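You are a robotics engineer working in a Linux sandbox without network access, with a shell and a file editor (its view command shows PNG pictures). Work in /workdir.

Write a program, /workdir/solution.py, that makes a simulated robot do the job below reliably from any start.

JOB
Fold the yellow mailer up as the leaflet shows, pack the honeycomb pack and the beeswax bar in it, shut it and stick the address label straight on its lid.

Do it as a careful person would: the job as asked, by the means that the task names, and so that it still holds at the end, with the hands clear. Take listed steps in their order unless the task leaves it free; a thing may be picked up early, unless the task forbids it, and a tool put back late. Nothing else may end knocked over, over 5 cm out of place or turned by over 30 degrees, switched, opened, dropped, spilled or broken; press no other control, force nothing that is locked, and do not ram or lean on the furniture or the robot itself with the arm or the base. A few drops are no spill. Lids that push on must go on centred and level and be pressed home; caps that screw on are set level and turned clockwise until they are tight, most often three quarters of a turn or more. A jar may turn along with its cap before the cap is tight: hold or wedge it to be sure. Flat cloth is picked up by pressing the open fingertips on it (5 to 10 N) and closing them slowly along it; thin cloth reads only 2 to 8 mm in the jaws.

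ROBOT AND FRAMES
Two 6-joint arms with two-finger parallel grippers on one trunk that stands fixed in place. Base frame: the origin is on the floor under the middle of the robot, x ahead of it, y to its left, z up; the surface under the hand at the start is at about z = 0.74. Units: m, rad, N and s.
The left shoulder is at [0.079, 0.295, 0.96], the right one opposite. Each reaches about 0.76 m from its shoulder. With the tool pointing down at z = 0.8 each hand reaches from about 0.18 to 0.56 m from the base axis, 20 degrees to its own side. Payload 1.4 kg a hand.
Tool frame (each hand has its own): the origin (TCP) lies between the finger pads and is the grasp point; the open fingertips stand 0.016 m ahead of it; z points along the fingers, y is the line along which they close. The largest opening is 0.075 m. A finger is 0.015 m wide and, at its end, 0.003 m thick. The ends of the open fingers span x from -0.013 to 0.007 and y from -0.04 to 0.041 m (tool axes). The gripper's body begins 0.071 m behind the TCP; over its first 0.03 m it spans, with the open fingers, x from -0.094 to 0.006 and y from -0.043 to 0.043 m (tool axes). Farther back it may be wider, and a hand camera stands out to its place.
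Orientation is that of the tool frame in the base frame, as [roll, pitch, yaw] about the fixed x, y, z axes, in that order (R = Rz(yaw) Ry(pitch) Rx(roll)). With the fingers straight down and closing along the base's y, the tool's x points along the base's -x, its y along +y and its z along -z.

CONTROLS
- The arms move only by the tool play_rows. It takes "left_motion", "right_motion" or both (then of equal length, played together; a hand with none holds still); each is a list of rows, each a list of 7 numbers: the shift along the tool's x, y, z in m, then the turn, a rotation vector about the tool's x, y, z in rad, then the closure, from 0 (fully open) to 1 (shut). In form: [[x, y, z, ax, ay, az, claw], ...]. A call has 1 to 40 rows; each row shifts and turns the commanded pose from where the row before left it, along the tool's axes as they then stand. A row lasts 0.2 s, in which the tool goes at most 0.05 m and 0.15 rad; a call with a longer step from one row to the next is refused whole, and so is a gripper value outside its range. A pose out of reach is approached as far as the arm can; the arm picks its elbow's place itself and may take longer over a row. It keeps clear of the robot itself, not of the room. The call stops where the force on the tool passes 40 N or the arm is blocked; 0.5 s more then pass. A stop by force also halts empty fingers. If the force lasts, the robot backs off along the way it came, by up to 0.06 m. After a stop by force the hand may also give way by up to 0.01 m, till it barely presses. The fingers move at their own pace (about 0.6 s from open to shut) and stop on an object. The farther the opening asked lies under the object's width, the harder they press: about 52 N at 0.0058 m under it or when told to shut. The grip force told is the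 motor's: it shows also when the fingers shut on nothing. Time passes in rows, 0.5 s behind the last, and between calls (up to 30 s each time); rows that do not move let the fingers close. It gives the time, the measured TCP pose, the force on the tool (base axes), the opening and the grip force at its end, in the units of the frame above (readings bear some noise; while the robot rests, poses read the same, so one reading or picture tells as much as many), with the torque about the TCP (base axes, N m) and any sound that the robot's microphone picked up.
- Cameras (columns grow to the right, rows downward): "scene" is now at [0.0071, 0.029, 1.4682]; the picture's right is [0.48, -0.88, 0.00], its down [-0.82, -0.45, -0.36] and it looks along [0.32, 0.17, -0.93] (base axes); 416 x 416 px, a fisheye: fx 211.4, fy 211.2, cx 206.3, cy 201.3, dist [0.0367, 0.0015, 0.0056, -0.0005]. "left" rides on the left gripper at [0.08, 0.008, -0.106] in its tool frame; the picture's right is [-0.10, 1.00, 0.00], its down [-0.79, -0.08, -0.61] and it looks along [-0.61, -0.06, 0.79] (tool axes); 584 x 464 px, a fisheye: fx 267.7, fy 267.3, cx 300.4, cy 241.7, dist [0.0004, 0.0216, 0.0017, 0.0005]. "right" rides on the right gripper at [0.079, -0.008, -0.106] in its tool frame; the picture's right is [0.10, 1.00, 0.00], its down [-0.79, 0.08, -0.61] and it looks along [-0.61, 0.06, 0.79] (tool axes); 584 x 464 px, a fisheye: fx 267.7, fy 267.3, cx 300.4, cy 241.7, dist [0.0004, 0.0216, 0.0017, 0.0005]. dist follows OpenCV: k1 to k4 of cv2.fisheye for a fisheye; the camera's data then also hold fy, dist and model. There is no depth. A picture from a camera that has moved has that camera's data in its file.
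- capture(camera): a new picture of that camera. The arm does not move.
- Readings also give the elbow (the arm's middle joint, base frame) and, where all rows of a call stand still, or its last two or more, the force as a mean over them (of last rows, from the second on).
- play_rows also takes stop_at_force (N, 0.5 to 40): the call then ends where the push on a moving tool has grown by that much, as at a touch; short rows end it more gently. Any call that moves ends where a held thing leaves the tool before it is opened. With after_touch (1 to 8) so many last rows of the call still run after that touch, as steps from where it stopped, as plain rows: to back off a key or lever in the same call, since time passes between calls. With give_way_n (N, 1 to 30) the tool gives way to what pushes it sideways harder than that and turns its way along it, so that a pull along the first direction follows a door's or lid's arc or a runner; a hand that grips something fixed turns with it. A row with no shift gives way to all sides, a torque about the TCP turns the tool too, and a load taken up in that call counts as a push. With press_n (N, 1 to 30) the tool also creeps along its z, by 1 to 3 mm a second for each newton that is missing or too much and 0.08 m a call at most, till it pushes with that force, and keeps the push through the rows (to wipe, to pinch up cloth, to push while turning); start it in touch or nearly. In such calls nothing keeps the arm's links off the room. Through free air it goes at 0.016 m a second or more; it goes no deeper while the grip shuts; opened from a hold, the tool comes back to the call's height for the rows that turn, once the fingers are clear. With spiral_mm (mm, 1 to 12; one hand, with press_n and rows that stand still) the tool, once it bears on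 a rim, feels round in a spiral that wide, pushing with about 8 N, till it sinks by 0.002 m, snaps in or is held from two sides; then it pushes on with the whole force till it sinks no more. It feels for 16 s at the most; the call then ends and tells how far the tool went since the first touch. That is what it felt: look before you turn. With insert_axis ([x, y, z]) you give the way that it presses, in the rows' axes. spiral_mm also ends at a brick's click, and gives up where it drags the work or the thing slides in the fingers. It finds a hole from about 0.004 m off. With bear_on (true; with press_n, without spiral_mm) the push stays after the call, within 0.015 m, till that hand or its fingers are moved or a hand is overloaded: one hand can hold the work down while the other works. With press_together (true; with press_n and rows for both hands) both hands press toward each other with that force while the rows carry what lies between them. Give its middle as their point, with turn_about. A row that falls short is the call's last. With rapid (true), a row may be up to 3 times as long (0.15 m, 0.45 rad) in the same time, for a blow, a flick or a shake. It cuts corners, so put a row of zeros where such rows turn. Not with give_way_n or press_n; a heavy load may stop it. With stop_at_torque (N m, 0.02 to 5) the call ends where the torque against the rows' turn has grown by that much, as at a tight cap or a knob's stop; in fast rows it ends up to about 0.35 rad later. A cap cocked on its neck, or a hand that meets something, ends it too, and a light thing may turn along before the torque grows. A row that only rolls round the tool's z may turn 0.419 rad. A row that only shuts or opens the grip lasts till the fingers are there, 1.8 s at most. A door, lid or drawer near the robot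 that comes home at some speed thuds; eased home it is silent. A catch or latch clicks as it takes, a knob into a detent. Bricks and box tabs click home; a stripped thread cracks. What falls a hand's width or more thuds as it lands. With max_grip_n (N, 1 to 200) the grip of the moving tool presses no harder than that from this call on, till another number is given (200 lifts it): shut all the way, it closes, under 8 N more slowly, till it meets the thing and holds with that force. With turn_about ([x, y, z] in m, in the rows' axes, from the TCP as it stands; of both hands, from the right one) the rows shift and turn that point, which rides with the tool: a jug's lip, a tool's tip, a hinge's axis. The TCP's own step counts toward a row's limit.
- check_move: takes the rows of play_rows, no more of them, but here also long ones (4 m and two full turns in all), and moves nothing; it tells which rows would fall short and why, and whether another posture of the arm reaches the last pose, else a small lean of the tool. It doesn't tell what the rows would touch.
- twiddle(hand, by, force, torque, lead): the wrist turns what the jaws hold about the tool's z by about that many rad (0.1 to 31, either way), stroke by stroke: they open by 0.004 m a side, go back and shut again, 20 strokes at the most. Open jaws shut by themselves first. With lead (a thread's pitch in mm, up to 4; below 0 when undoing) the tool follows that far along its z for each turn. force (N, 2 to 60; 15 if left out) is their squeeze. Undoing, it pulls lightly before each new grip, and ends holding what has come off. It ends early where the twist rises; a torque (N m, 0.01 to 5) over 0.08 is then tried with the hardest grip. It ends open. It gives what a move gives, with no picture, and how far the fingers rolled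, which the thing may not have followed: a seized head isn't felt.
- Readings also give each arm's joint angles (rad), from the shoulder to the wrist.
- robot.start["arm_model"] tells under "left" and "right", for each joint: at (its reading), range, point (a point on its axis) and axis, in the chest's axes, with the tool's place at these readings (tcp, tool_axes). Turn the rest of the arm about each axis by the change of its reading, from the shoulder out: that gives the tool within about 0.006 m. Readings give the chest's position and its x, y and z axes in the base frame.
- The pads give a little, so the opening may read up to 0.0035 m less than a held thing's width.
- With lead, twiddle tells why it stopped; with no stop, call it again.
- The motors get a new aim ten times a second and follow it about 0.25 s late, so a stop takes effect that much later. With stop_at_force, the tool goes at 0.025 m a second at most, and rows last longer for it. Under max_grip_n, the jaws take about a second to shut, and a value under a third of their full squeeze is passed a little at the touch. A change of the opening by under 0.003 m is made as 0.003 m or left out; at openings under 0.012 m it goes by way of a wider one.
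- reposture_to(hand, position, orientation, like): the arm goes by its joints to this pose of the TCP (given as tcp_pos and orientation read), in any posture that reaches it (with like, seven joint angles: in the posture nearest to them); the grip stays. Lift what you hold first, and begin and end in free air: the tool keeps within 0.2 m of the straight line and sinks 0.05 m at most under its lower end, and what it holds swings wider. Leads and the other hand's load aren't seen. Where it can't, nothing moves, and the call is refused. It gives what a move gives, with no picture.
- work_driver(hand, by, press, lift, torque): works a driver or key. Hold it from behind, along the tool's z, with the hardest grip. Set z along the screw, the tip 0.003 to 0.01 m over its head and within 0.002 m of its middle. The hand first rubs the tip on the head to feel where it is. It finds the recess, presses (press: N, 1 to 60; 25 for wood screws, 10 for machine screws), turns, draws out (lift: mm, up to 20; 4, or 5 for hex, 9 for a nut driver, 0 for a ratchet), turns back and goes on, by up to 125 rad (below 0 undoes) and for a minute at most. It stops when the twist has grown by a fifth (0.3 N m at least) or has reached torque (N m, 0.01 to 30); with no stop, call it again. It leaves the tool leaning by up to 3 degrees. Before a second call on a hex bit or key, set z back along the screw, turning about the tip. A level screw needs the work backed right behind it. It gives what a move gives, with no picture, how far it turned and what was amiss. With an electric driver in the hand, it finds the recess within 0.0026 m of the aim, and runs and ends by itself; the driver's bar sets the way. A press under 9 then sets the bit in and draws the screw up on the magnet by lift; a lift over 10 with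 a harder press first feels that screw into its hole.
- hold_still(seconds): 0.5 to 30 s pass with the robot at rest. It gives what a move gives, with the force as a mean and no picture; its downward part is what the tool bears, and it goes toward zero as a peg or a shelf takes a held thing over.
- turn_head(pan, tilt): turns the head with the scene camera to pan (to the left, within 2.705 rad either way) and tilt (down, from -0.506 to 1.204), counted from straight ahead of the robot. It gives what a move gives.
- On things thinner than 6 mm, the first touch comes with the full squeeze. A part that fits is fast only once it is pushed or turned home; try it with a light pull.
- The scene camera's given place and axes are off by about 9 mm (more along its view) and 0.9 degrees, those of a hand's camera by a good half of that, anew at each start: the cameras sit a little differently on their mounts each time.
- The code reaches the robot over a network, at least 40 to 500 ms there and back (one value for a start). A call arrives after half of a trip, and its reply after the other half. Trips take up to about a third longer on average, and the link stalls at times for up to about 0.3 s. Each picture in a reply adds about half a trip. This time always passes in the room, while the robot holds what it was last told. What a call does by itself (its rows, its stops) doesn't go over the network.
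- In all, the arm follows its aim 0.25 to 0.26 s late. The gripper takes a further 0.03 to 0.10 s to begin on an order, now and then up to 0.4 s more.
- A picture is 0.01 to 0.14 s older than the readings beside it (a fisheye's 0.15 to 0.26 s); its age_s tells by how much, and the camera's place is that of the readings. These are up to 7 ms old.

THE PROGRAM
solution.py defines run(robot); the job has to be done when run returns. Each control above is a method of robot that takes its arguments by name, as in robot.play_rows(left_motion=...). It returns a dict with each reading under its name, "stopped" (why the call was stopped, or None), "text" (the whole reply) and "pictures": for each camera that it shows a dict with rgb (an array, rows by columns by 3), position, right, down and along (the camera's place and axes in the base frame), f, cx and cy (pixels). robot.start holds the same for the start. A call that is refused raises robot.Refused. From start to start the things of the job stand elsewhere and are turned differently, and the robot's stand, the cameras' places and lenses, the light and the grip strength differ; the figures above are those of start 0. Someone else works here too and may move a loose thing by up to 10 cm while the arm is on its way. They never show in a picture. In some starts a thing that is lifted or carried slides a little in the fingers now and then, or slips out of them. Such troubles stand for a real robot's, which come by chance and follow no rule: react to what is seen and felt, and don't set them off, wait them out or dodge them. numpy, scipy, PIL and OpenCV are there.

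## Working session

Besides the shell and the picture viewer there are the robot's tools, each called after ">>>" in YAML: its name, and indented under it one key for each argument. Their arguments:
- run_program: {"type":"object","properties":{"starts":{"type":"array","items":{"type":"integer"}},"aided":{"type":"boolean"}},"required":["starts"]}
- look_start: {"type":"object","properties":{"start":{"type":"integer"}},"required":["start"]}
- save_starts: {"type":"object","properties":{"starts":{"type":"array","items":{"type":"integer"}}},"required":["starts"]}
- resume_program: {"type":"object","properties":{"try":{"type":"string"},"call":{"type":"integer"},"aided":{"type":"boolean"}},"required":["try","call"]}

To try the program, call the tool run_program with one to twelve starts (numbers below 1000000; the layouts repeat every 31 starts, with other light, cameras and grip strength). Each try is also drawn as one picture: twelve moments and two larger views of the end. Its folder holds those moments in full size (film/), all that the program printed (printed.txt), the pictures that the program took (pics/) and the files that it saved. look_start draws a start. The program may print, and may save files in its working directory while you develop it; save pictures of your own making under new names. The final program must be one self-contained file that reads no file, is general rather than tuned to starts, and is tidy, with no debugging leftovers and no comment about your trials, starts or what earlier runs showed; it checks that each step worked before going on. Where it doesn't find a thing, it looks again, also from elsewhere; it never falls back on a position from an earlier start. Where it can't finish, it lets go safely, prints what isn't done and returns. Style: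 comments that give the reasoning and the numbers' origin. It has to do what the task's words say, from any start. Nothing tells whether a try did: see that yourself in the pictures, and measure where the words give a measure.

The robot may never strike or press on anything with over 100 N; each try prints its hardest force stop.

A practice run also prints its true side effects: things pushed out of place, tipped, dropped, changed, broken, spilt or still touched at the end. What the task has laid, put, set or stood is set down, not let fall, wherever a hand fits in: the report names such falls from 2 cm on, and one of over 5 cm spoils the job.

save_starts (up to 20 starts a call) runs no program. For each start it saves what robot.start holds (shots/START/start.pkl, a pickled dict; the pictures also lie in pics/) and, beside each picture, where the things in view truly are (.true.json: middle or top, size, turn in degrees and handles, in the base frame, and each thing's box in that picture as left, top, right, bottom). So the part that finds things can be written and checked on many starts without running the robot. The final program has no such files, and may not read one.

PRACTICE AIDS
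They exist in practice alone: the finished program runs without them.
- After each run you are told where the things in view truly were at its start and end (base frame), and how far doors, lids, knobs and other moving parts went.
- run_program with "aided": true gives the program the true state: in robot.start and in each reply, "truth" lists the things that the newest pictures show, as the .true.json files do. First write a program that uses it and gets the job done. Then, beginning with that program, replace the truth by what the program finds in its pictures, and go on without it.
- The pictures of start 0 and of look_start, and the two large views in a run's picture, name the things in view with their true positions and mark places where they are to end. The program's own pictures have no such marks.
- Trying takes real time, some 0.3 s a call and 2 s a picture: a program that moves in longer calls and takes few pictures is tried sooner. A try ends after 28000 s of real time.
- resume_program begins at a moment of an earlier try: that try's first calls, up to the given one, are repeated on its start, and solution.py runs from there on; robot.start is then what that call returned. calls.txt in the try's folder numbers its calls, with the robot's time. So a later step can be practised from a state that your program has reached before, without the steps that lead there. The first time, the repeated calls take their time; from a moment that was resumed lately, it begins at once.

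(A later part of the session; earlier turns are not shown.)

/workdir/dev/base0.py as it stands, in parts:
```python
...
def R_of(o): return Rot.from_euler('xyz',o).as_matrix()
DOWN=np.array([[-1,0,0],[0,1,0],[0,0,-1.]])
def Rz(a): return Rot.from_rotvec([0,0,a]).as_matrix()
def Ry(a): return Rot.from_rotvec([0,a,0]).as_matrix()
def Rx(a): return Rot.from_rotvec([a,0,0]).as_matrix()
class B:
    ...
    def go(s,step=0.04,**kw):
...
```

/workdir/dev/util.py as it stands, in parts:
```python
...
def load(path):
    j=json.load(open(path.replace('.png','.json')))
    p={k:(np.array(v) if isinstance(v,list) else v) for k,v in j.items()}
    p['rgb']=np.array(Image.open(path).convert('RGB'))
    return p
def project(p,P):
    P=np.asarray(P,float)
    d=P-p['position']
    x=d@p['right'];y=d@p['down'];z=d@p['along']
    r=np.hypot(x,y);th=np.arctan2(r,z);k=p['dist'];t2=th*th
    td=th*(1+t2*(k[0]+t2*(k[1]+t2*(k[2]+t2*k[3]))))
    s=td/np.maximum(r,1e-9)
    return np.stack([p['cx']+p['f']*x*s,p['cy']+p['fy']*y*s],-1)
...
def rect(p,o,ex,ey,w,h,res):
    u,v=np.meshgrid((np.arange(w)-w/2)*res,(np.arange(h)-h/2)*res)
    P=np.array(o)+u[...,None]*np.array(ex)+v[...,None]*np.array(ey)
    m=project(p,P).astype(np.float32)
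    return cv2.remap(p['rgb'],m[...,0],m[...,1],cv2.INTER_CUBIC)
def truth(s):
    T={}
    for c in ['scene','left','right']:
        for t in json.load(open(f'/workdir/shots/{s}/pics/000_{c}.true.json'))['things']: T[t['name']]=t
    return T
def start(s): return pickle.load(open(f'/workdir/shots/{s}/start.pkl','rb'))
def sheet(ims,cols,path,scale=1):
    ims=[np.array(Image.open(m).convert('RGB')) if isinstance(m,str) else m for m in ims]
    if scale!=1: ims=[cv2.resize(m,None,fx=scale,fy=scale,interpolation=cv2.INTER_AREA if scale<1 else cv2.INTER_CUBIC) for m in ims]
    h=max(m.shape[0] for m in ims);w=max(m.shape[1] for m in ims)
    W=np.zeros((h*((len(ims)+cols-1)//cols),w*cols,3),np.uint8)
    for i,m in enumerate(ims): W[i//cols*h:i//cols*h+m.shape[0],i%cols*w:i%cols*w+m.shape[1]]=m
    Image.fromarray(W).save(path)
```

View /workdir/v.png

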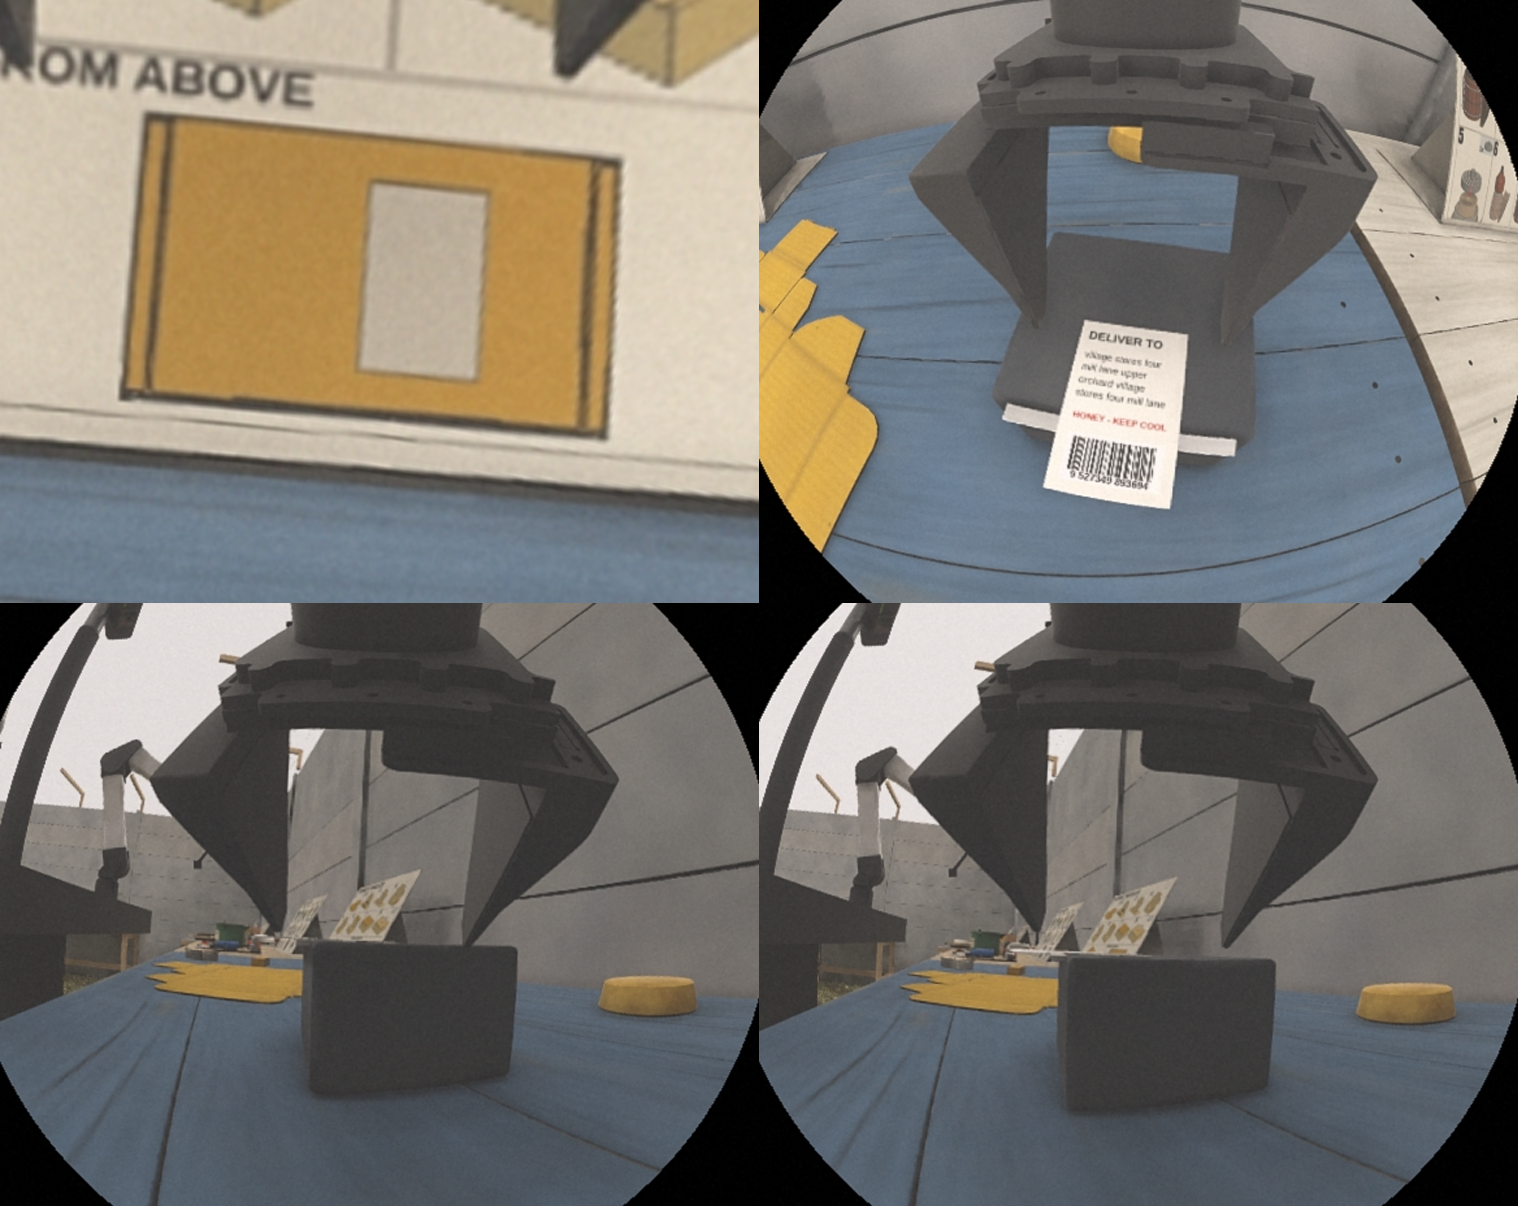

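```bash
cd /workdir
cat dev/base0.py > solution.py; cat >> solution.py <<'E'
import pickle
def run(robot):
    b=B(robot)
    log=[]
    m=[t for t in robot.start['truth'] if t['name']=='yellow mailer'][0]
    c=np.array(m['centre'])
    rng=np.random.default_rng(1)
    for h,s in (('left',1),('right',-1)):
        o='right' if h=='left' else 'left'
        b.go(**{o:([0.3,-s*0.42,1.0],DOWN)})
        for i in range(14):
            yaw=-s*rng.uniform(0,1.6); pit=rng.uniform(0,0.9)
            R=Rz(yaw)@Ry(-pit)@Rx(rng.uniform(-.3,.3))@DOWN@Rz(rng.uniform(-.6,.6))
            tgt=c+[rng.uniform(0,0.12),s*rng.uniform(-0.02,0.12),0]
            v=R@np.array([-0.3,0,0.95])
            d=rng.uniform(0.24,0.38)
            cam=tgt-v*d
            p=cam-R@np.array([0.08,0,-0.106])
            p[2]=max(p[2],0.81)
            r=b.go(**{h:(p,R)})
            if 'reach' in r['text']: print([l for l in r['text'].split('\n') if 'reach' in l]); b.cmd[h]=(np.array(r[h+'_tcp_pos']),R_of(r[h+'_orientation']))
            r=robot.hold_still(seconds=0.5)
            q=robot.capture(camera=h)
            log.append((h,b.cmd[h],r,q['pictures'][h]))
    pickle.dump((robot.start,log),open('log.pkl','wb'))
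    print(q.keys(), r.keys())
E
```

```text
(no output)
```

>>> run_program:
  starts: [23]
  aided: true

```text
start 23: the program ran to its end; ended at 109 s after 86 calls; force stops 0; side effects: none; picture: runs/006_start23/film.png
truly, at the start (base frame, m): yellow mailer middle [0.359, -0.012, 0.741], turned -89.0 degrees; honeycomb pack middle [0.346, 0.441, 0.753], turned -119.0 degrees; yellow mailer inside top [0.363, -0.011, 0.743], turned -89.0 degrees; beeswax bar middle [0.333, 0.31, 0.75], turned 158.0 degrees; address label middle [0.385, -0.329, 0.815], turned -125.0 degrees; yellow mailer right outer wall middle [0.36, -0.139, 0.741], turned to -0.0 degrees (shut 90.0, open 0.0); yellow mailer right front ear middle [0.274, -0.133, 0.741], turned to -0.0 degrees (shut 90.0, open 0.0); yellow mailer right wall top middle [0.361, -0.171, 0.741], turned to 0.0 degrees (shut 90.0, open 0.0); yellow mailer front wall middle [0.271, -0.012, 0.741], turned to 0.0 degrees (shut 90.0, open 0.0); yellow mailer right inner wall middle [0.361, -0.203, 0.741], turned to 0.0 degrees (shut 90.0, open 0.0); yellow mailer right back ear middle [0.447, -0.132, 0.741], turned to 0.0 degrees (shut 90.0, open 0.0); yellow mailer back wall middle [0.447, -0.011, 0.741], turned to -0.0 degrees (shut 90.0, open 0.0); yellow mailer left inner wall middle [0.357, 0.18, 0.741], turned to 0.0 degrees (shut 90.0, open 0.0); yellow mailer left front ear middle [0.271, 0.109, 0.741], turned to -0.0 degrees (shut 90.0, open 0.0); yellow mailer left outer wall middle [0.358, 0.116, 0.741], turned to -0.0 degrees (shut 90.0, open 0.0); yellow mailer right lid wing middle [0.536, -0.118, 0.741], turned to 0.0 degrees (shut 90.0, open 0.0)
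truly, at the end (base frame, m): yellow mailer middle [0.359, -0.012, 0.741], turned -89.0 degrees; honeycomb pack middle [0.346, 0.441, 0.753], turned -119.0 degrees; yellow mailer inside top [0.363, -0.011, 0.743], turned -89.0 degrees; beeswax bar middle [0.333, 0.31, 0.75], turned 158.0 degrees; address label middle [0.385, -0.329, 0.815], turned -125.0 degrees; yellow mailer right outer wall middle [0.36, -0.139, 0.741], turned to -0.0 degrees (shut 90.0, open 0.0); yellow mailer right back ear middle [0.447, -0.132, 0.741], turned to 0.0 degrees (shut 90.0, open 0.0); yellow mailer right wall top middle [0.361, -0.171, 0.741], turned to 0.0 degrees (shut 90.0, open 0.0); yellow mailer right inner wall middle [0.361, -0.203, 0.741], turned to 0.0 degrees (shut 90.0, open 0.0); yellow mailer back wall middle [0.447, -0.011, 0.741], turned to -0.0 degrees (shut 90.0, open 0.0); yellow mailer right front ear middle [0.274, -0.133, 0.741], turned to -0.0 degrees (shut 90.0, open 0.0); yellow mailer right lid wing middle [0.536, -0.118, 0.741], turned to 0.0 degrees (shut 90.0, open 0.0); yellow mailer front wall middle [0.271, -0.012, 0.741], turned to 0.0 degrees (shut 90.0, open 0.0); yellow mailer lid middle [0.534, -0.01, 0.741], turned to -0.0 degrees (shut 90.0, open 0.0); label feeder middle [0.421, -0.353, 0.777], turned -125.0 degrees; yellow mailer left back ear middle [0.445, 0.11, 0.741], turned to 0.0 degrees (shut 90.0, open 0.0)
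truly, parts that move: yellow mailer right outer wall turns from 90 (shut) to 0 (open) degrees: -0 at the start, -0 to -0 on the way, -0 at the end; yellow mailer right front ear turns from 90 (shut) to 0 (open) degrees: -0 at the start, -0 to -0 on the way, -0 at the end; yellow mailer right wall top turns from 90 (shut) to 0 (open) degrees: 0 at the start, 0 to 0 on the way, 0 at the end; yellow mailer front wall turns from 90 (shut) to 0 (open) degrees: 0 at the start, 0 to 0 on the way, 0 at the end; yellow mailer right inner wall turns from 90 (shut) to 0 (open) degrees: 0 at the start, 0 to 0 on the way, 0 at the end; yellow mailer right back ear turns from 90 (shut) to 0 (open) degrees: 0 at the start, 0 to 0 on the way, 0 at the end; yellow mailer back wall turns from 90 (shut) to 0 (open) degrees: -0 at the start, -0 to -0 on the way, -0 at the end; yellow mailer left inner wall turns from 90 (shut) to 0 (open) degrees: 0 at the start, 0 to 0 on the way, 0 at the end
dict_keys(['stopped', 'text', 'taken', 'truth', 'pictures']) dict_keys(['stopped', 'text', 'time', 'left_tcp_pos', 'left_orientation', 'left_wrist_force', 'left_mean force', 'left_torque', 'left_grip_width', 'left_finger_force', 'left_joint angles', 'left_elbow', 'right_tcp_pos', 'right_orientation', 'right_wrist_force', 'right_mean force', 'right_torque', 'right_grip_width', 'right_finger_force', 'right_joint angles', 'right_elbow', 'chest position', 'chest axes', 'head pan, tilt', 'truth', 'pictures'])
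```

```bash
cd /workdir/dev; python3 -c "
from util import *
st,log=pickle.load(open('/workdir/runs/006_start23/log.pkl','rb'))
a=np.radians(-89.3);ex=np.array([np.cos(a),np.sin(a),0]);ey=np.array([-ex[1],ex[0],0])
o=np.array([0.359,-0.012,0.743])+ey*0.08
ims=[rect(l[3],o,ex,-ey,400,380,0.00125) for l in log[::2][:12]]
sheet(ims,4,'/workdir/v.png')
"
```

```text
(no output)
```

View /workdir/v.png

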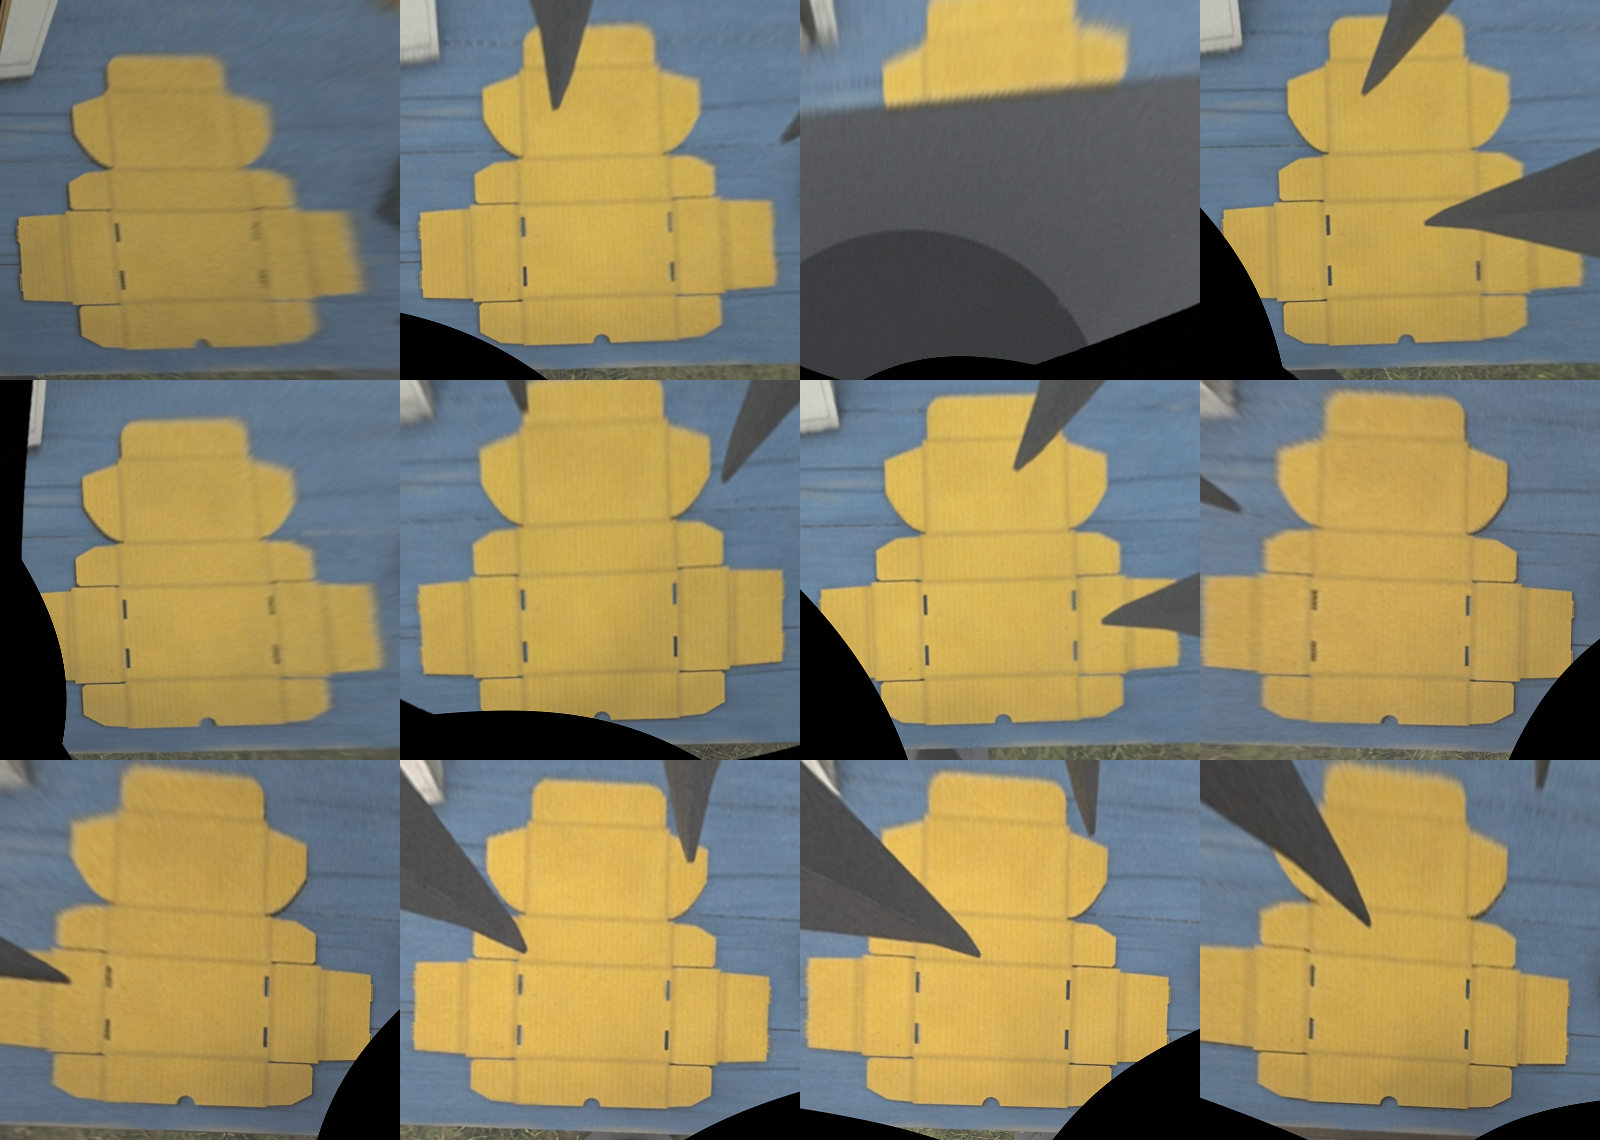

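```bash
cd /workdir/dev; cat > fit0.py <<'E'
from util import *
from scipy.spatial.transform import Rotation as Rot
from scipy.optimize import least_squares
from scipy.ndimage import map_coordinates
HALF=[(11,-116.5),(94.7,-116.5),(95,-114),(125,-114),(147,-102),(147,-62),None,(152,-58),(156,-58),(163,-55.5),(219,-55.5),(219,55.5),(163,55.5),(156,58),(152,58),None,(147,62),(147,102),(125,114),(100,114),None,(95,122),(112,135),(129,172),(129,215),(87,228),None,(82,235),(82,268),(78,279),(67,283),(0,283)]
def samples(half,step=4):
    P=[];N=[]
    for a,b in zip(half[:-1],half[1:]):
        if a is None or b is None: continue
        a=np.array(a,float);b=np.array(b,float);L=np.linalg.norm(b-a)
        n=int(L/step)
        for t in (np.arange(n)+.5)/max(n,1):
            d=(b-a)/L
            P.append(a+(b-a)*t);N.append([d[1],-d[0]])
    P=np.array(P);N=np.array(N)
    return np.r_[P,P*[-1,1]]/1000,np.r_[N,N*[-1,1]]
def yel(rgb):
    f=cv2.GaussianBlur(rgb.astype(np.float32),(0,0),0.7)
    return (f[...,0]+f[...,1])/2-f[...,2]
def moved(p,x):
    R=Rot.from_rotvec(x[:3]).as_matrix();q=dict(p)
    for k in('right','down','along'): q[k]=R@p[k]
    q['position']=p['position']+x[3:6]
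    return q
def ortho(p):
    q=dict(p);U,_,V=np.linalg.svd(np.c_[p['right'],p['down'],p['along']]);R=U@V
    q['right'],q['down'],q['along']=R.T;return q
def fit(p,o,ex,ey,half=HALF):
    p=ortho(p)
    P,N=samples(half);W=o+P[:,:1]*ex+P[:,1:]*ey;WN=N[:,:1]*ex+N[:,1:]*ey
    Y=yel(p['rgb']);x=np.zeros(6)
    for rad in(25,18,12,8,5,3,3):
        q=moved(p,x);uv=project(q,W)
        t=project(q,W+0.001*np.cross([0,0,1],WN))-uv;t/=np.linalg.norm(t,axis=1)[:,None]
        n=np.c_[t[:,1],-t[:,0]];sg=np.sign(np.sum(n*(project(q,W+0.001*WN)-uv),1));n*=sg[:,None]
        s=np.arange(-rad-2,rad+2.01,0.5)
        S=uv[:,None]+s[None,:,None]*n[:,None]
        v=map_coordinates(Y,[S[...,1],S[...,0]],order=1)
        g=v[:,:-8]-v[:,8:]; g2=v[:,2:-6]-v[:,6:-2]
        good=(v[:,8:]<-8)&(v[:,:-8]>50)
        sc=np.where(good,g2,0)
        k=np.argmax(sc,1);ok=(sc.max(1)>20)&(k>0)&(k<sc.shape[1]-1)
        i=np.arange(len(k));k=np.clip(k,1,sc.shape[1]-2)
        a,b,c=g2[i,k-1],g2[i,k],g2[i,k+1]
        off=s[4:-4][k]+0.5*np.clip(0.5*(a-c)/(a-2*b+c-1e-9),-1,1)
        E=uv+off[:,None]*n
        f=lambda x:np.r_[np.sum((project(moved(p,x),W[ok])-E[ok])*n[ok],1),x[:3]/0.1,x[3:]/0.02]
        r=least_squares(f,x,loss='cauchy',f_scale=max(rad/6,0.5));x=r.x
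    return moved(p,x),x,ok.sum(),np.median(np.abs(r.fun))
if __name__=='__main__':
    st,log=pickle.load(open('/workdir/runs/006_start23/log.pkl','rb'))
    a=np.radians(-89.3);ex=np.array([np.cos(a),np.sin(a),0]);ey=np.array([-ex[1],ex[0],0])
    o=np.array([0.359,-0.012,0.7428])
    ims=[]
    for l in log:
        q,x,n,m=fit(l[3],o,ex,ey)
        h=l[0];tcp=np.array(l[2][h+'_tcp_pos'])
        dt=Rot.from_rotvec(x[:3]).apply(tcp-l[3]['position'])+q['position']-tcp
        print(h,np.round(np.degrees(x[:3]),1),np.round(x[3:]*1000,1),'tcp',np.round(dt*1000,1),n,round(m,2),np.round(l[2][h+'_joint angles'],1),'cmd',np.round((tcp-l[1][0])*1000,1))
        if n>150 and m<0.6:
            im=rect(q,o+ey*0.083,ex,-ey,1380,1260,1/3000);ims+=[im,im[:,::-1]]
    M=np.median(ims,0).astype(np.uint8)
    Image.fromarray(M).save('/workdir/blank.png')
    M=M[:,660:].copy()
    for x in range(0,230,10):
        cv2.line(M,(30+x*3,0),(30+x*3,6),(0,0,0)); 
        if x%20==0: cv2.putText(M,str(x),(20+x*3,20),0,0.4,(255,255,255))
    for y in range(-120,300,10):
        for x in range(0,230,10): M[np.clip(630-(y-83)*3,0,1259),30+x*3]=(255,0,0) if (x%50 or y%50) else (0,0,0)
        if y%20==0: cv2.putText(M,str(y),(0,634-(y-83)*3),0,0.4,(0,0,0))
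    Image.fromarray(M).save('/workdir/v.png')
E
python3 fit0.py
```

```text
left [-0.3 -2.6 -1.2] [ 0.3 -3.9 -1.4] tcp [-1.8 -4.6  0.5] 314 0.34 [ 0.1 -0.3  0.   2.7  0.2  0.9 -1.2] cmd [-1.   0.6 -0.2]
left [-0.2 -1.5 -1.4] [-0.4 -1.6 -1.3] tcp [-2.1 -3.   0.4] 314 0.38 [ 0.3  0.1  0.   2.   0.7  1.1 -0.6] cmd [-0.2 -0.3  0.6]
left [ 0.6 -0.8 -1.6] [-4.1 -4.9 -0.9] tcp [-5.4 -6.8 -0.4] 329 0.46 [ 0.6 -0.   0.   2.1  0.7  1.4  0.2] cmd [-0.2 -1.4  0.5]
left [ 0.7  0.8 -1.8] [-0.1  2.1 -4.6] tcp [-3.2  0.3 -6.5] 229 0.42 [ 0.9  0.5  0.   1.7  0.7  2.  -0.1] cmd [-1.6 -0.2  0. ]
left [ 1.4  0.9 -2.2] [25.8 -3.1 -7. ] tcp [25.2 -7.9 -9.3] 92 0.16 [ 0.9 -0.3  0.   2.8 -0.1  2.   0.9] cmd [-0.7  0.1 -1.2]
left [-0.6  0.3 -1.5] [ 1.2 -2.9 -3.1] tcp [-1.5 -4.2 -2.2] 314 0.43 [ 0.7  0.4  0.   1.3  1.4  1.6 -0.7] cmd [-0.6 -0.7  0.6]
left [ 0.2  0.2 -1.9] [-0.3 -0.9 -3.4] tcp [-3.2 -3.  -3.9] 248 0.48 [ 0.7  0.4  0.   1.8  0.7  1.7 -0.3] cmd [-1.8  0.6 -0.4]
left [-0.  -1.3 -2.1] [ 0.   3.4 -4.1] tcp [-3.   1.  -2.6] 245 0.33 [ 0.5  0.4  0.   2.   0.2  1.3 -0.3] cmd [-0.5  0.6  0.5]
left [ 0.4 -1.6 -1.6] [ 0.5 -2.3 -1.5] tcp [-2.5 -3.4 -1.1] 294 0.33 [ 0.5 -0.2  0.   2.6 -0.   1.2 -0.6] cmd [-0.5  0.2 -2.4]
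left [-0.4 -2.9 -0.6] [-1.8 -2.1 -0.9] tcp [-1.8 -3.   2.8] 351 0.39 [-0.2  0.2  0.   1.9  0.9  0.8 -1. ] cmd [ 0.3  1.1 -0.4]
left [ 0.3  1.5 -2. ] [-2.7  6.7 -3.8] tcp [-4.6  2.9 -6.9] 281 0.43 [1.  0.6 0.  1.2 1.1 2.  0.9] cmd [-1.1 -0.4  1.7]
left [-0.4 -2.1 -1.5] [ 1.  -3.  -1.7] tcp [-1.3 -3.6 -0.2] 308 0.33 [ 0.2 -0.   0.   2.6  0.1  1.  -1.2] cmd [ 1.4 -0.  -0.3]
left [-0.   0.6 -1.8] [ 0.2  0.6 -3.4] tcp [-3.1 -1.3 -4. ] 262 0.46 [ 0.8  0.5  0.   1.3  1.2  1.7 -0.1] cmd [-1.  -0.6  0.1]
left [ 0.6 -0.5 -2. ] [-3.7 -4.4 -1.3] tcp [-4.9 -7.3 -1. ] 291 0.48 [0.6 0.2 0.  1.9 0.6 1.4 0.5] cmd [ 0.1  1.  -1.3]
right [-1.5  0.4  1.2] [ 2.3 -1.2  4.1] tcp [ 0.1 -0.2  1.1] 329 0.44 [ 0.3 -0.2  0.   2.4  0.4  1.3 -0.4] cmd [-1.1 -0.1  0.1]
right [-2.5  0.3  1.2] [ 1.5 -2.3 -0.2] tcp [ 1.  -2.1 -1.2] 261 0.37 [0.8 0.2 0.  2.1 0.4 1.9 0.8] cmd [-0.3  1.8  0.7]
right [-2.3  0.1  1.3] [ 3.3 -1.6  2.7] tcp [ 1.1 -1.1 -1.2] 309 0.43 [ 0.7 -0.4  0.   2.6  0.2  1.6 -0.2] cmd [1.1 0.3 1. ]
right [-1.3  0.   1.4] [ 3.3 -1.4  2.6] tcp [ 1.2 -0.6  0.7] 279 0.35 [ 0.3  0.1  0.   2.1  0.5  1.2 -0.1] cmd [ 0.6 -0.1  0.9]
right [-1.9  0.5  1.4] [3.6 1.5 2.4] tcp [2.  0.7 0.7] 320 0.49 [0.8 0.4 0.  1.3 1.3 1.8 0.4] cmd [0.3 1.  0. ]
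right [-0.2  0.1  1.3] [ 6.1 -2.2  2.3] tcp [ 3.1 -1.6  1.9] 300 0.34 [-0.   0.5  0.   1.6  0.9  0.9 -1.2] cmd [ 0.2 -1.5  1. ]
right [-2.1  0.8  1.6] [ 3.9 -1.5  3.9] tcp [ 1.9 -1.3  1.1] 283 0.44 [0.8 0.3 0.  1.9 0.7 2.  0.2] cmd [0.2 1.  1. ]
right [-1.9  0.1  1.1] [ 2.7 -1.1  2.4] tcp [ 1.1 -1.1 -0.3] 326 0.44 [ 0.5 -0.2  0.   2.2  0.6  1.5 -0. ] cmd [ 0.8 -0.4  0.9]
right [-2.6  0.3  1.3] [ 3.3 -3.1  1.5] tcp [ 2.6 -2.1 -0.3] 305 0.36 [ 1.  -0.   0.   2.4  0.4  2.2  0.6] cmd [-0.8 -0.4  0.5]
right [-0.2  0.2  1.7] [8.2 0.7 3. ] tcp [4.4 0.1 2.8] 332 0.37 [ 0.1  0.5  0.   1.5  1.3  1.  -1.5] cmd [-0.  -1.   0.3]
right [-2.1 -0.1  1.3] [ 4.2 -7.6 -0.3] tcp [ 2.4 -5.3 -3.1] 265 0.25 [ 0.7 -0.1  0.   2.8 -0.5  1.7  0.1] cmd [ 0.1  0.6 -0.7]
right [-1.4  0.7  1.7] [5.  1.  4.9] tcp [2.9 0.8 3.3] 322 0.5 [0.5 0.6 0.  1.3 1.2 1.6 0.3] cmd [ 0.3 -0.2  0.4]
right [-2.5  0.1  1.8] [  5.8 -11.3  -0.2] tcp [ 4.5 -8.4 -2.1] 273 0.34 [1.2 0.2 0.  2.1 0.4 2.3 0.6] cmd [-1.2 -0.3  0.5]
right [-1.3  0.2  1.4] [ 6.4 -5.   1.8] tcp [ 3.4 -4.5 -1. ] 268 0.32 [ 0.4  0.2  0.   2.2  0.1  1.1 -0.6] cmd [1.5 0.7 1.2]
```

View /workdir/v.png

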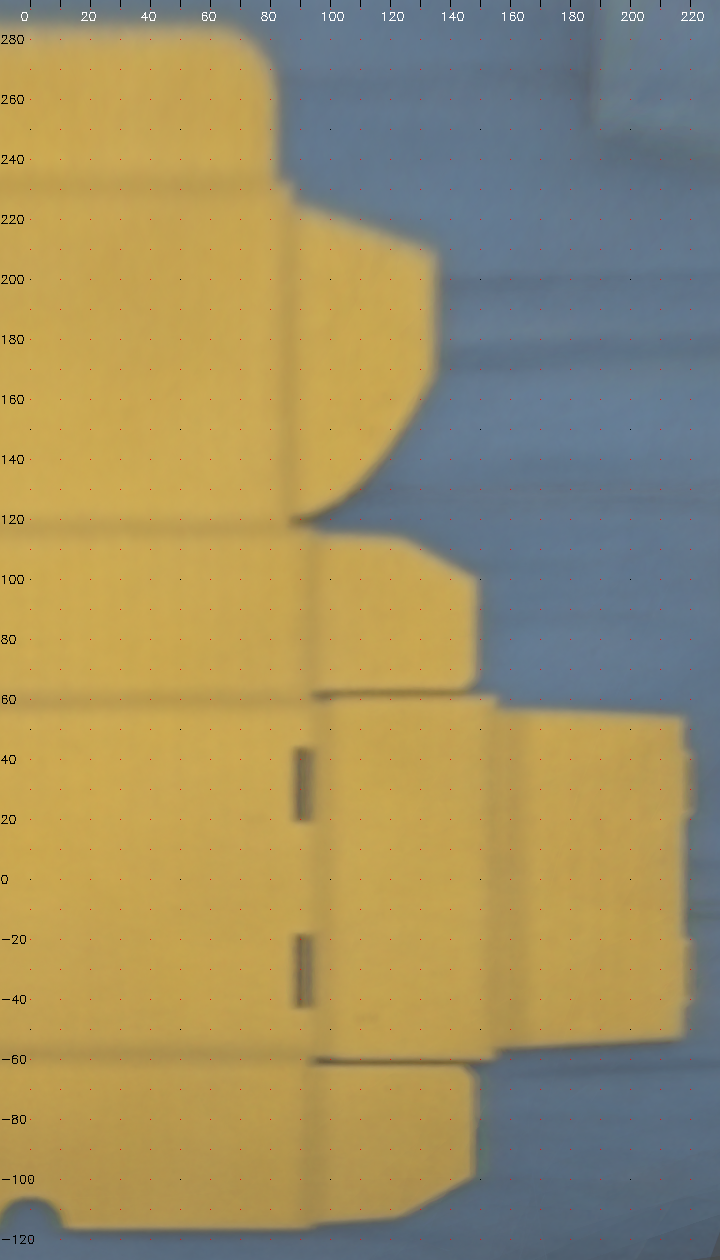

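```bash
cd /workdir/dev
cat >> fit0.py <<'E'
HALF2=[(11,-116.5),(94.7,-116.5),None,(96,-114.8),(123,-113),(148.5,-100),(148.5,-66),None,(158,-56.5),(218,-53.5),(218,-44),None,(220.5,-40),(220.5,-22),None,(218,-18),(218,18),None,(220.5,22),(220.5,40),None,(218,44),(218,53.5),(158,56.5),None,(148.5,66),(148.5,100),(123,113.5),(104,114.5),None,(100,123.5),(110,131),(122,146),(135.5,168),(135.5,209),(90,224.5),None,(82.5,235),(82.5,262),(80,274),(74,281),(64,284),(0,284)]
E
cat > cal0.py <<'E'
from fit0 import *
import sys
def axes(model,q):
    R=np.eye(3);t=np.zeros(3);out=[]
    for j in (0,1,3,4,5,6):
        a=R@np.array(model['axis'][j]);a/=np.linalg.norm(a);p=R@np.array(model['point'][j])+t
        out.append((a,p+[0,0,0.96]))
        Q=Rot.from_rotvec(a*(q[j]-model['at'][j])).as_matrix()
        R=Q@R;t=Q@(t-p)+p
    return out,R@model['tcp']+t+[0,0,0.96]
def getdata(path,o,yaw):
    st,log=pickle.load(open(path,'rb'))
    a=np.radians(yaw);ex=np.array([np.cos(a),np.sin(a),0]);ey=np.array([-ex[1],ex[0],0])
    D={'left':[],'right':[]}
    for l in log:
        q,x,n,m=fit(l[3],o,ex,ey,HALF2)
        if n<150 or m>0.8: continue
        h=l[0];tcp=np.array(l[2][h+'_tcp_pos']);R=Rot.from_euler('xyz',l[2][h+'_orientation']).as_matrix()
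        ax,t=axes(st['arm_model'][h],l[2][h+'_joint angles'])
        D[h].append(dict(x=x,cam=l[3]['position'],tcp=tcp,R=R,ax=ax,fk=t-tcp,m=m,q=l[2][h+'_joint angles']))
    return D
def grav(d):
    ax=d['ax'];pts=[(ax[1][1]+ax[2][1])/2,(ax[2][1]+ax[3][1])/2,ax[3][1],ax[4][1],d['tcp']+d['R']@[-0.04,0,-0.09]]
    ms=[1.4,1.0,0.45,0.4,0.9];out=[]
    for j,(a,p) in enumerate(ax):
        out.append(sum(a@np.cross(pts[k]-p,[0,0,-9.81*ms[k]]) for k in range(5) if k>=j-1))
    return np.array(out)
def J(d):
    return np.array([np.r_[a,np.cross(a,d['cam']-p)] for a,p in d['ax']]).T
def Jm(d):
    R=d['R'];return np.block([[R,np.zeros((3,3))],[np.zeros((3,3)),R]])
if __name__=='__main__':
    np.set_printoptions(precision=2,suppress=True,linewidth=150)
    D=getdata('/workdir/runs/006_start23/log.pkl',np.array([0.359,-0.012,0.7428]),-89.3)
    for h in D:
        print(h,np.abs([d['fk'] for d in D[h]]).max(0)*1000,np.array([d['m'] for d in D[h]]))
        for name in('off','off+grav','off+base'):
            A=[];b=[]
            for d in D[h]:
                B=np.array([np.r_[[0,0,1],np.cross([0,0,1],d['cam']-[.36,0,0])],[0,0,0,1,0,0],[0,0,0,0,1,0]]).T
                cols=[J(d)*0.03,Jm(d)*[.01,.01,.01,.004,.004,.004],B*[.005,.0005,.0005]]
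                if 'grav' in name: cols.append(J(d)*grav(d)*[0,.003,.003,.02,.02,.05])
                if 'base' in name: cols.append(np.array([np.r_[e,np.cross(e,d['cam']-d['ax'][0][1])] for e in np.eye(3)]+list(np.eye(6)[3:])).T*[.02,.02,.02,.003,.003,.003])
                W=np.array([1/.002]*3+[1/.0007]*3)
                A.append(np.hstack(cols)*W[:,None]);b.append(d['x']*W)
            A=np.vstack(A);b=np.concatenate(b)
            x=np.linalg.solve(A.T@A+np.eye(A.shape[1]),A.T@b)
            r=((A@x-b).reshape(-1,6)/W)
            print(name,'rms deg',np.degrees(r[:,:3].std(0)),'mm',r[:,3:].std(0)*1000,'\n   off',np.degrees(x[:6]*.03),x[6:])
E
python3 cal0.py
```

```text
left [0.43 0.36 0.51] [0.11 0.13 0.15 0.19 0.12 0.19 0.16 0.12 0.11 0.13 0.12 0.15 0.19]
off rms deg [0.1  0.13 0.17] mm [0.46 0.83 1.28] 
   off [-0.12  0.09 -0.03 -0.35 -1.5  -2.22] [-1.42  0.09  0.7   0.64 -0.75  0.56  2.18 -1.84  1.11]
off+grav rms deg [0.12 0.1  0.17] mm [0.44 0.81 0.87] 
   off [-0.12 -0.84 -0.54 -0.44 -1.38 -2.08] [-1.27 -0.1   0.68  0.69 -0.79  0.74  1.72 -0.84  0.27  0.    0.49  0.65  0.36  0.22  0.47]
off+base rms deg [0.1  0.08 0.14] mm [0.25 0.64 0.47] 
   off [-0.38 -0.19  0.16 -0.35 -2.   -1.97] [-1.26 -0.08  0.6   0.6  -0.61  0.62  0.58 -0.13 -0.05  0.57 -0.24  0.15 -0.8  -0.28 -0.  ]
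right [0.44 0.6  0.54] [0.11 0.14 0.12 0.15 0.13 0.16 0.13 0.13 0.14 0.16 0.12 0.16 0.12 0.14]
off rms deg [0.11 0.12 0.18] mm [1.08 1.36 1.16] 
   off [-0.31  0.23 -0.11  1.1   0.34 -1.42] [ 0.25 -0.43 -0.39 -0.16  0.24 -0.11  2.17  2.99  2.26]
off+grav rms deg [0.1  0.09 0.17] mm [1.1  1.35 1.02] 
   off [-0.29  0.6  -0.13  1.11  0.33 -1.41] [ 0.27 -0.64 -0.37 -0.19  0.22 -0.03  2.13  2.57  1.85  0.   -0.22 -0.12  0.14  0.25 -0.53]
off+base rms deg [0.06 0.09 0.12] mm [0.69 0.78 0.29] 
   off [-0.09  0.13  0.44  0.76 -0.14 -1.39] [-0.31 -0.49 -0.22  0.21 -0.05 -0.32  0.66  0.31  0.09 -0.51 -0.43 -0.04  1.88  0.53  0.39]
```

```bash
cd /workdir; cat dev/base0.py > solution.py; cat >> solution.py <<'E'
import pickle
def run(robot):
    b=B(robot)
    log=[]
    # right hand is the model, left looks at it
    RL=Rz(-1.2)@Ry(-1.45)@DOWN
    tp=np.array([0.42,-0.10,0.88])
    b.go(left=([0.33,0.2,0.98],DOWN),right=([0.36,-0.2,0.95],DOWN))
    for yaw,claw in ((0.37,0),(0.37,1),(1.94,1),(1.94,0),(-1.2,0),(-1.2,1)):
        R=Rz(yaw)@DOWN
        pl=tp-RL@[0,0,0.2]+[0,0,0.14]
        r=b.go(left=(pl,RL),right=(tp,R,claw))
        r=b.go(right=(tp,R,claw))
        r=robot.hold_still(seconds=1)
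        print(r['text'][:0],r['right_tcp_pos'],r['left_tcp_pos'],r['right_grip_width'])
        q=robot.capture(camera='left')
        log.append((r,q['pictures']['left']))
    pickle.dump((robot.start,log),open('log.pkl','wb'))
E
```

```text
(no output)
```

>>> run_program:
  starts: [23]

```text
start 23: the program ran to its end; ended at 35 s after 25 calls; force stops 0; side effects: none; picture: runs/007_start23/film.png
truly, at the start (base frame, m): yellow mailer middle [0.359, -0.012, 0.741], turned -89.0 degrees; honeycomb pack middle [0.346, 0.441, 0.753], turned -119.0 degrees; yellow mailer inside top [0.363, -0.011, 0.743], turned -89.0 degrees; beeswax bar middle [0.333, 0.31, 0.75], turned 158.0 degrees; address label middle [0.385, -0.329, 0.815], turned -125.0 degrees; yellow mailer right outer wall middle [0.36, -0.139, 0.741], turned to -0.0 degrees (shut 90.0, open 0.0); yellow mailer right front ear middle [0.274, -0.133, 0.741], turned to -0.0 degrees (shut 90.0, open 0.0); yellow mailer right wall top middle [0.361, -0.171, 0.741], turned to 0.0 degrees (shut 90.0, open 0.0); yellow mailer front wall middle [0.271, -0.012, 0.741], turned to 0.0 degrees (shut 90.0, open 0.0); yellow mailer right inner wall middle [0.361, -0.203, 0.741], turned to 0.0 degrees (shut 90.0, open 0.0); yellow mailer right back ear middle [0.447, -0.132, 0.741], turned to 0.0 degrees (shut 90.0, open 0.0); yellow mailer back wall middle [0.447, -0.011, 0.741], turned to -0.0 degrees (shut 90.0, open 0.0); yellow mailer left inner wall middle [0.357, 0.18, 0.741], turned to 0.0 degrees (shut 90.0, open 0.0); yellow mailer left front ear middle [0.271, 0.109, 0.741], turned to -0.0 degrees (shut 90.0, open 0.0); yellow mailer left outer wall middle [0.358, 0.116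, 0.741], turned to -0.0 degrees (shut 90.0, open 0.0); yellow mailer right lid wing middle [0.536, -0.118, 0.741], turned to 0.0 degrees (shut 90.0, open 0.0)
truly, at the end (base frame, m): yellow mailer middle [0.359, -0.012, 0.741], turned -89.0 degrees; honeycomb pack middle [0.346, 0.441, 0.753], turned -119.0 degrees; yellow mailer inside top [0.363, -0.011, 0.743], turned -89.0 degrees; beeswax bar middle [0.333, 0.31, 0.75], turned 158.0 degrees; address label middle [0.385, -0.329, 0.815], turned -125.0 degrees; yellow mailer right back ear middle [0.447, -0.132, 0.741], turned to 0.0 degrees (shut 90.0, open 0.0); yellow mailer right outer wall middle [0.36, -0.139, 0.741], turned to -0.0 degrees (shut 90.0, open 0.0); yellow mailer right wall top middle [0.361, -0.171, 0.741], turned to 0.0 degrees (shut 90.0, open 0.0); yellow mailer back wall middle [0.447, -0.011, 0.741], turned to -0.0 degrees (shut 90.0, open 0.0); yellow mailer right inner wall middle [0.361, -0.203, 0.741], turned to 0.0 degrees (shut 90.0, open 0.0); yellow mailer right lid wing middle [0.536, -0.118, 0.741], turned to 0.0 degrees (shut 90.0, open 0.0); yellow mailer lid middle [0.534, -0.01, 0.741], turned to -0.0 degrees (shut 90.0, open 0.0); yellow mailer right front ear middle [0.274, -0.133, 0.741], turned to -0.0 degrees (shut 90.0, open 0.0); yellow mailer front wall middle [0.271, -0.012, 0.741], turned to 0.0 degrees (shut 90.0, open 0.0); yellow mailer left back ear middle [0.445, 0.11, 0.741], turned to 0.0 degrees (shut 90.0, open 0.0); yellow mailer tuck flap middle [0.616, -0.009, 0.741], turned to -0.0 degrees (shut 90.0, open 0.0)
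truly, parts that move: yellow mailer right outer wall turns from 90 (shut) to 0 (open) degrees: -0 at the start, -0 to -0 on the way, -0 at the end; yellow mailer right front ear turns from 90 (shut) to 0 (open) degrees: -0 at the start, -0 to -0 on the way, -0 at the end; yellow mailer right wall top turns from 90 (shut) to 0 (open) degrees: 0 at the start, 0 to 0 on the way, 0 at the end; yellow mailer front wall turns from 90 (shut) to 0 (open) degrees: 0 at the start, 0 to 0 on the way, 0 at the end; yellow mailer right inner wall turns from 90 (shut) to 0 (open) degrees: 0 at the start, 0 to 0 on the way, 0 at the end; yellow mailer right back ear turns from 90 (shut) to 0 (open) degrees: 0 at the start, 0 to 0 on the way, 0 at the end; yellow mailer back wall turns from 90 (shut) to 0 (open) degrees: -0 at the start, -0 to -0 on the way, -0 at the end; yellow mailer left inner wall turns from 90 (shut) to 0 (open) degrees: 0 at the start, 0 to 0 on the way, 0 at the end
 [0.4206, -0.0988, 0.8797] [0.3479, 0.0854, 1.044] 0.075
 [0.4201, -0.0994, 0.8794] [0.3478, 0.0854, 1.0438] 0.0
 [0.4189, -0.0999, 0.8792] [0.3478, 0.0854, 1.0436] 0.0
 [0.4198, -0.0998, 0.8807] [0.3477, 0.0858, 1.0436] 0.075
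 [0.4184, -0.0999, 0.8789] [0.3476, 0.0858, 1.0435] 0.075
 [0.4195, -0.0997, 0.8799] [0.3476, 0.0858, 1.0435] 0.0
```

```bash
cd /workdir/dev; python3 -c "
from fit0 import *
st,log=pickle.load(open('/workdir/runs/007_start23/log.pkl','rb'))
ims=[]
for i,(r,p) in enumerate(log):
    R=Rot.from_euler('xyz',r['right_orientation']).as_matrix();t=np.array(r['right_tcp_pos'])
    ax=R[:,0] if i<2 else R[:,1]
    sg=np.sign(ax@p['right']);ax=-ax*sg
    o=t-R[:,2]*0.09
    im=rect(p,o,ax,R[:,2],520,520,0.0005)
    im=(255*(im/255.)**0.6).astype(np.uint8)
    for a in range(-12,13,2):
        for z in range(-20,3,2): cv2.circle(im,(260+a*20,440+z*20),1 if (a or z) else 3,(255,0,0),-1)
    cv2.putText(im,('x' if i<2 else 'y')+str(-sg),(5,20),0,0.7,(255,255,0))
    ims.append(im)
sheet(ims,3,'/workdir/v.png')
"
```

```text
(no output)
```

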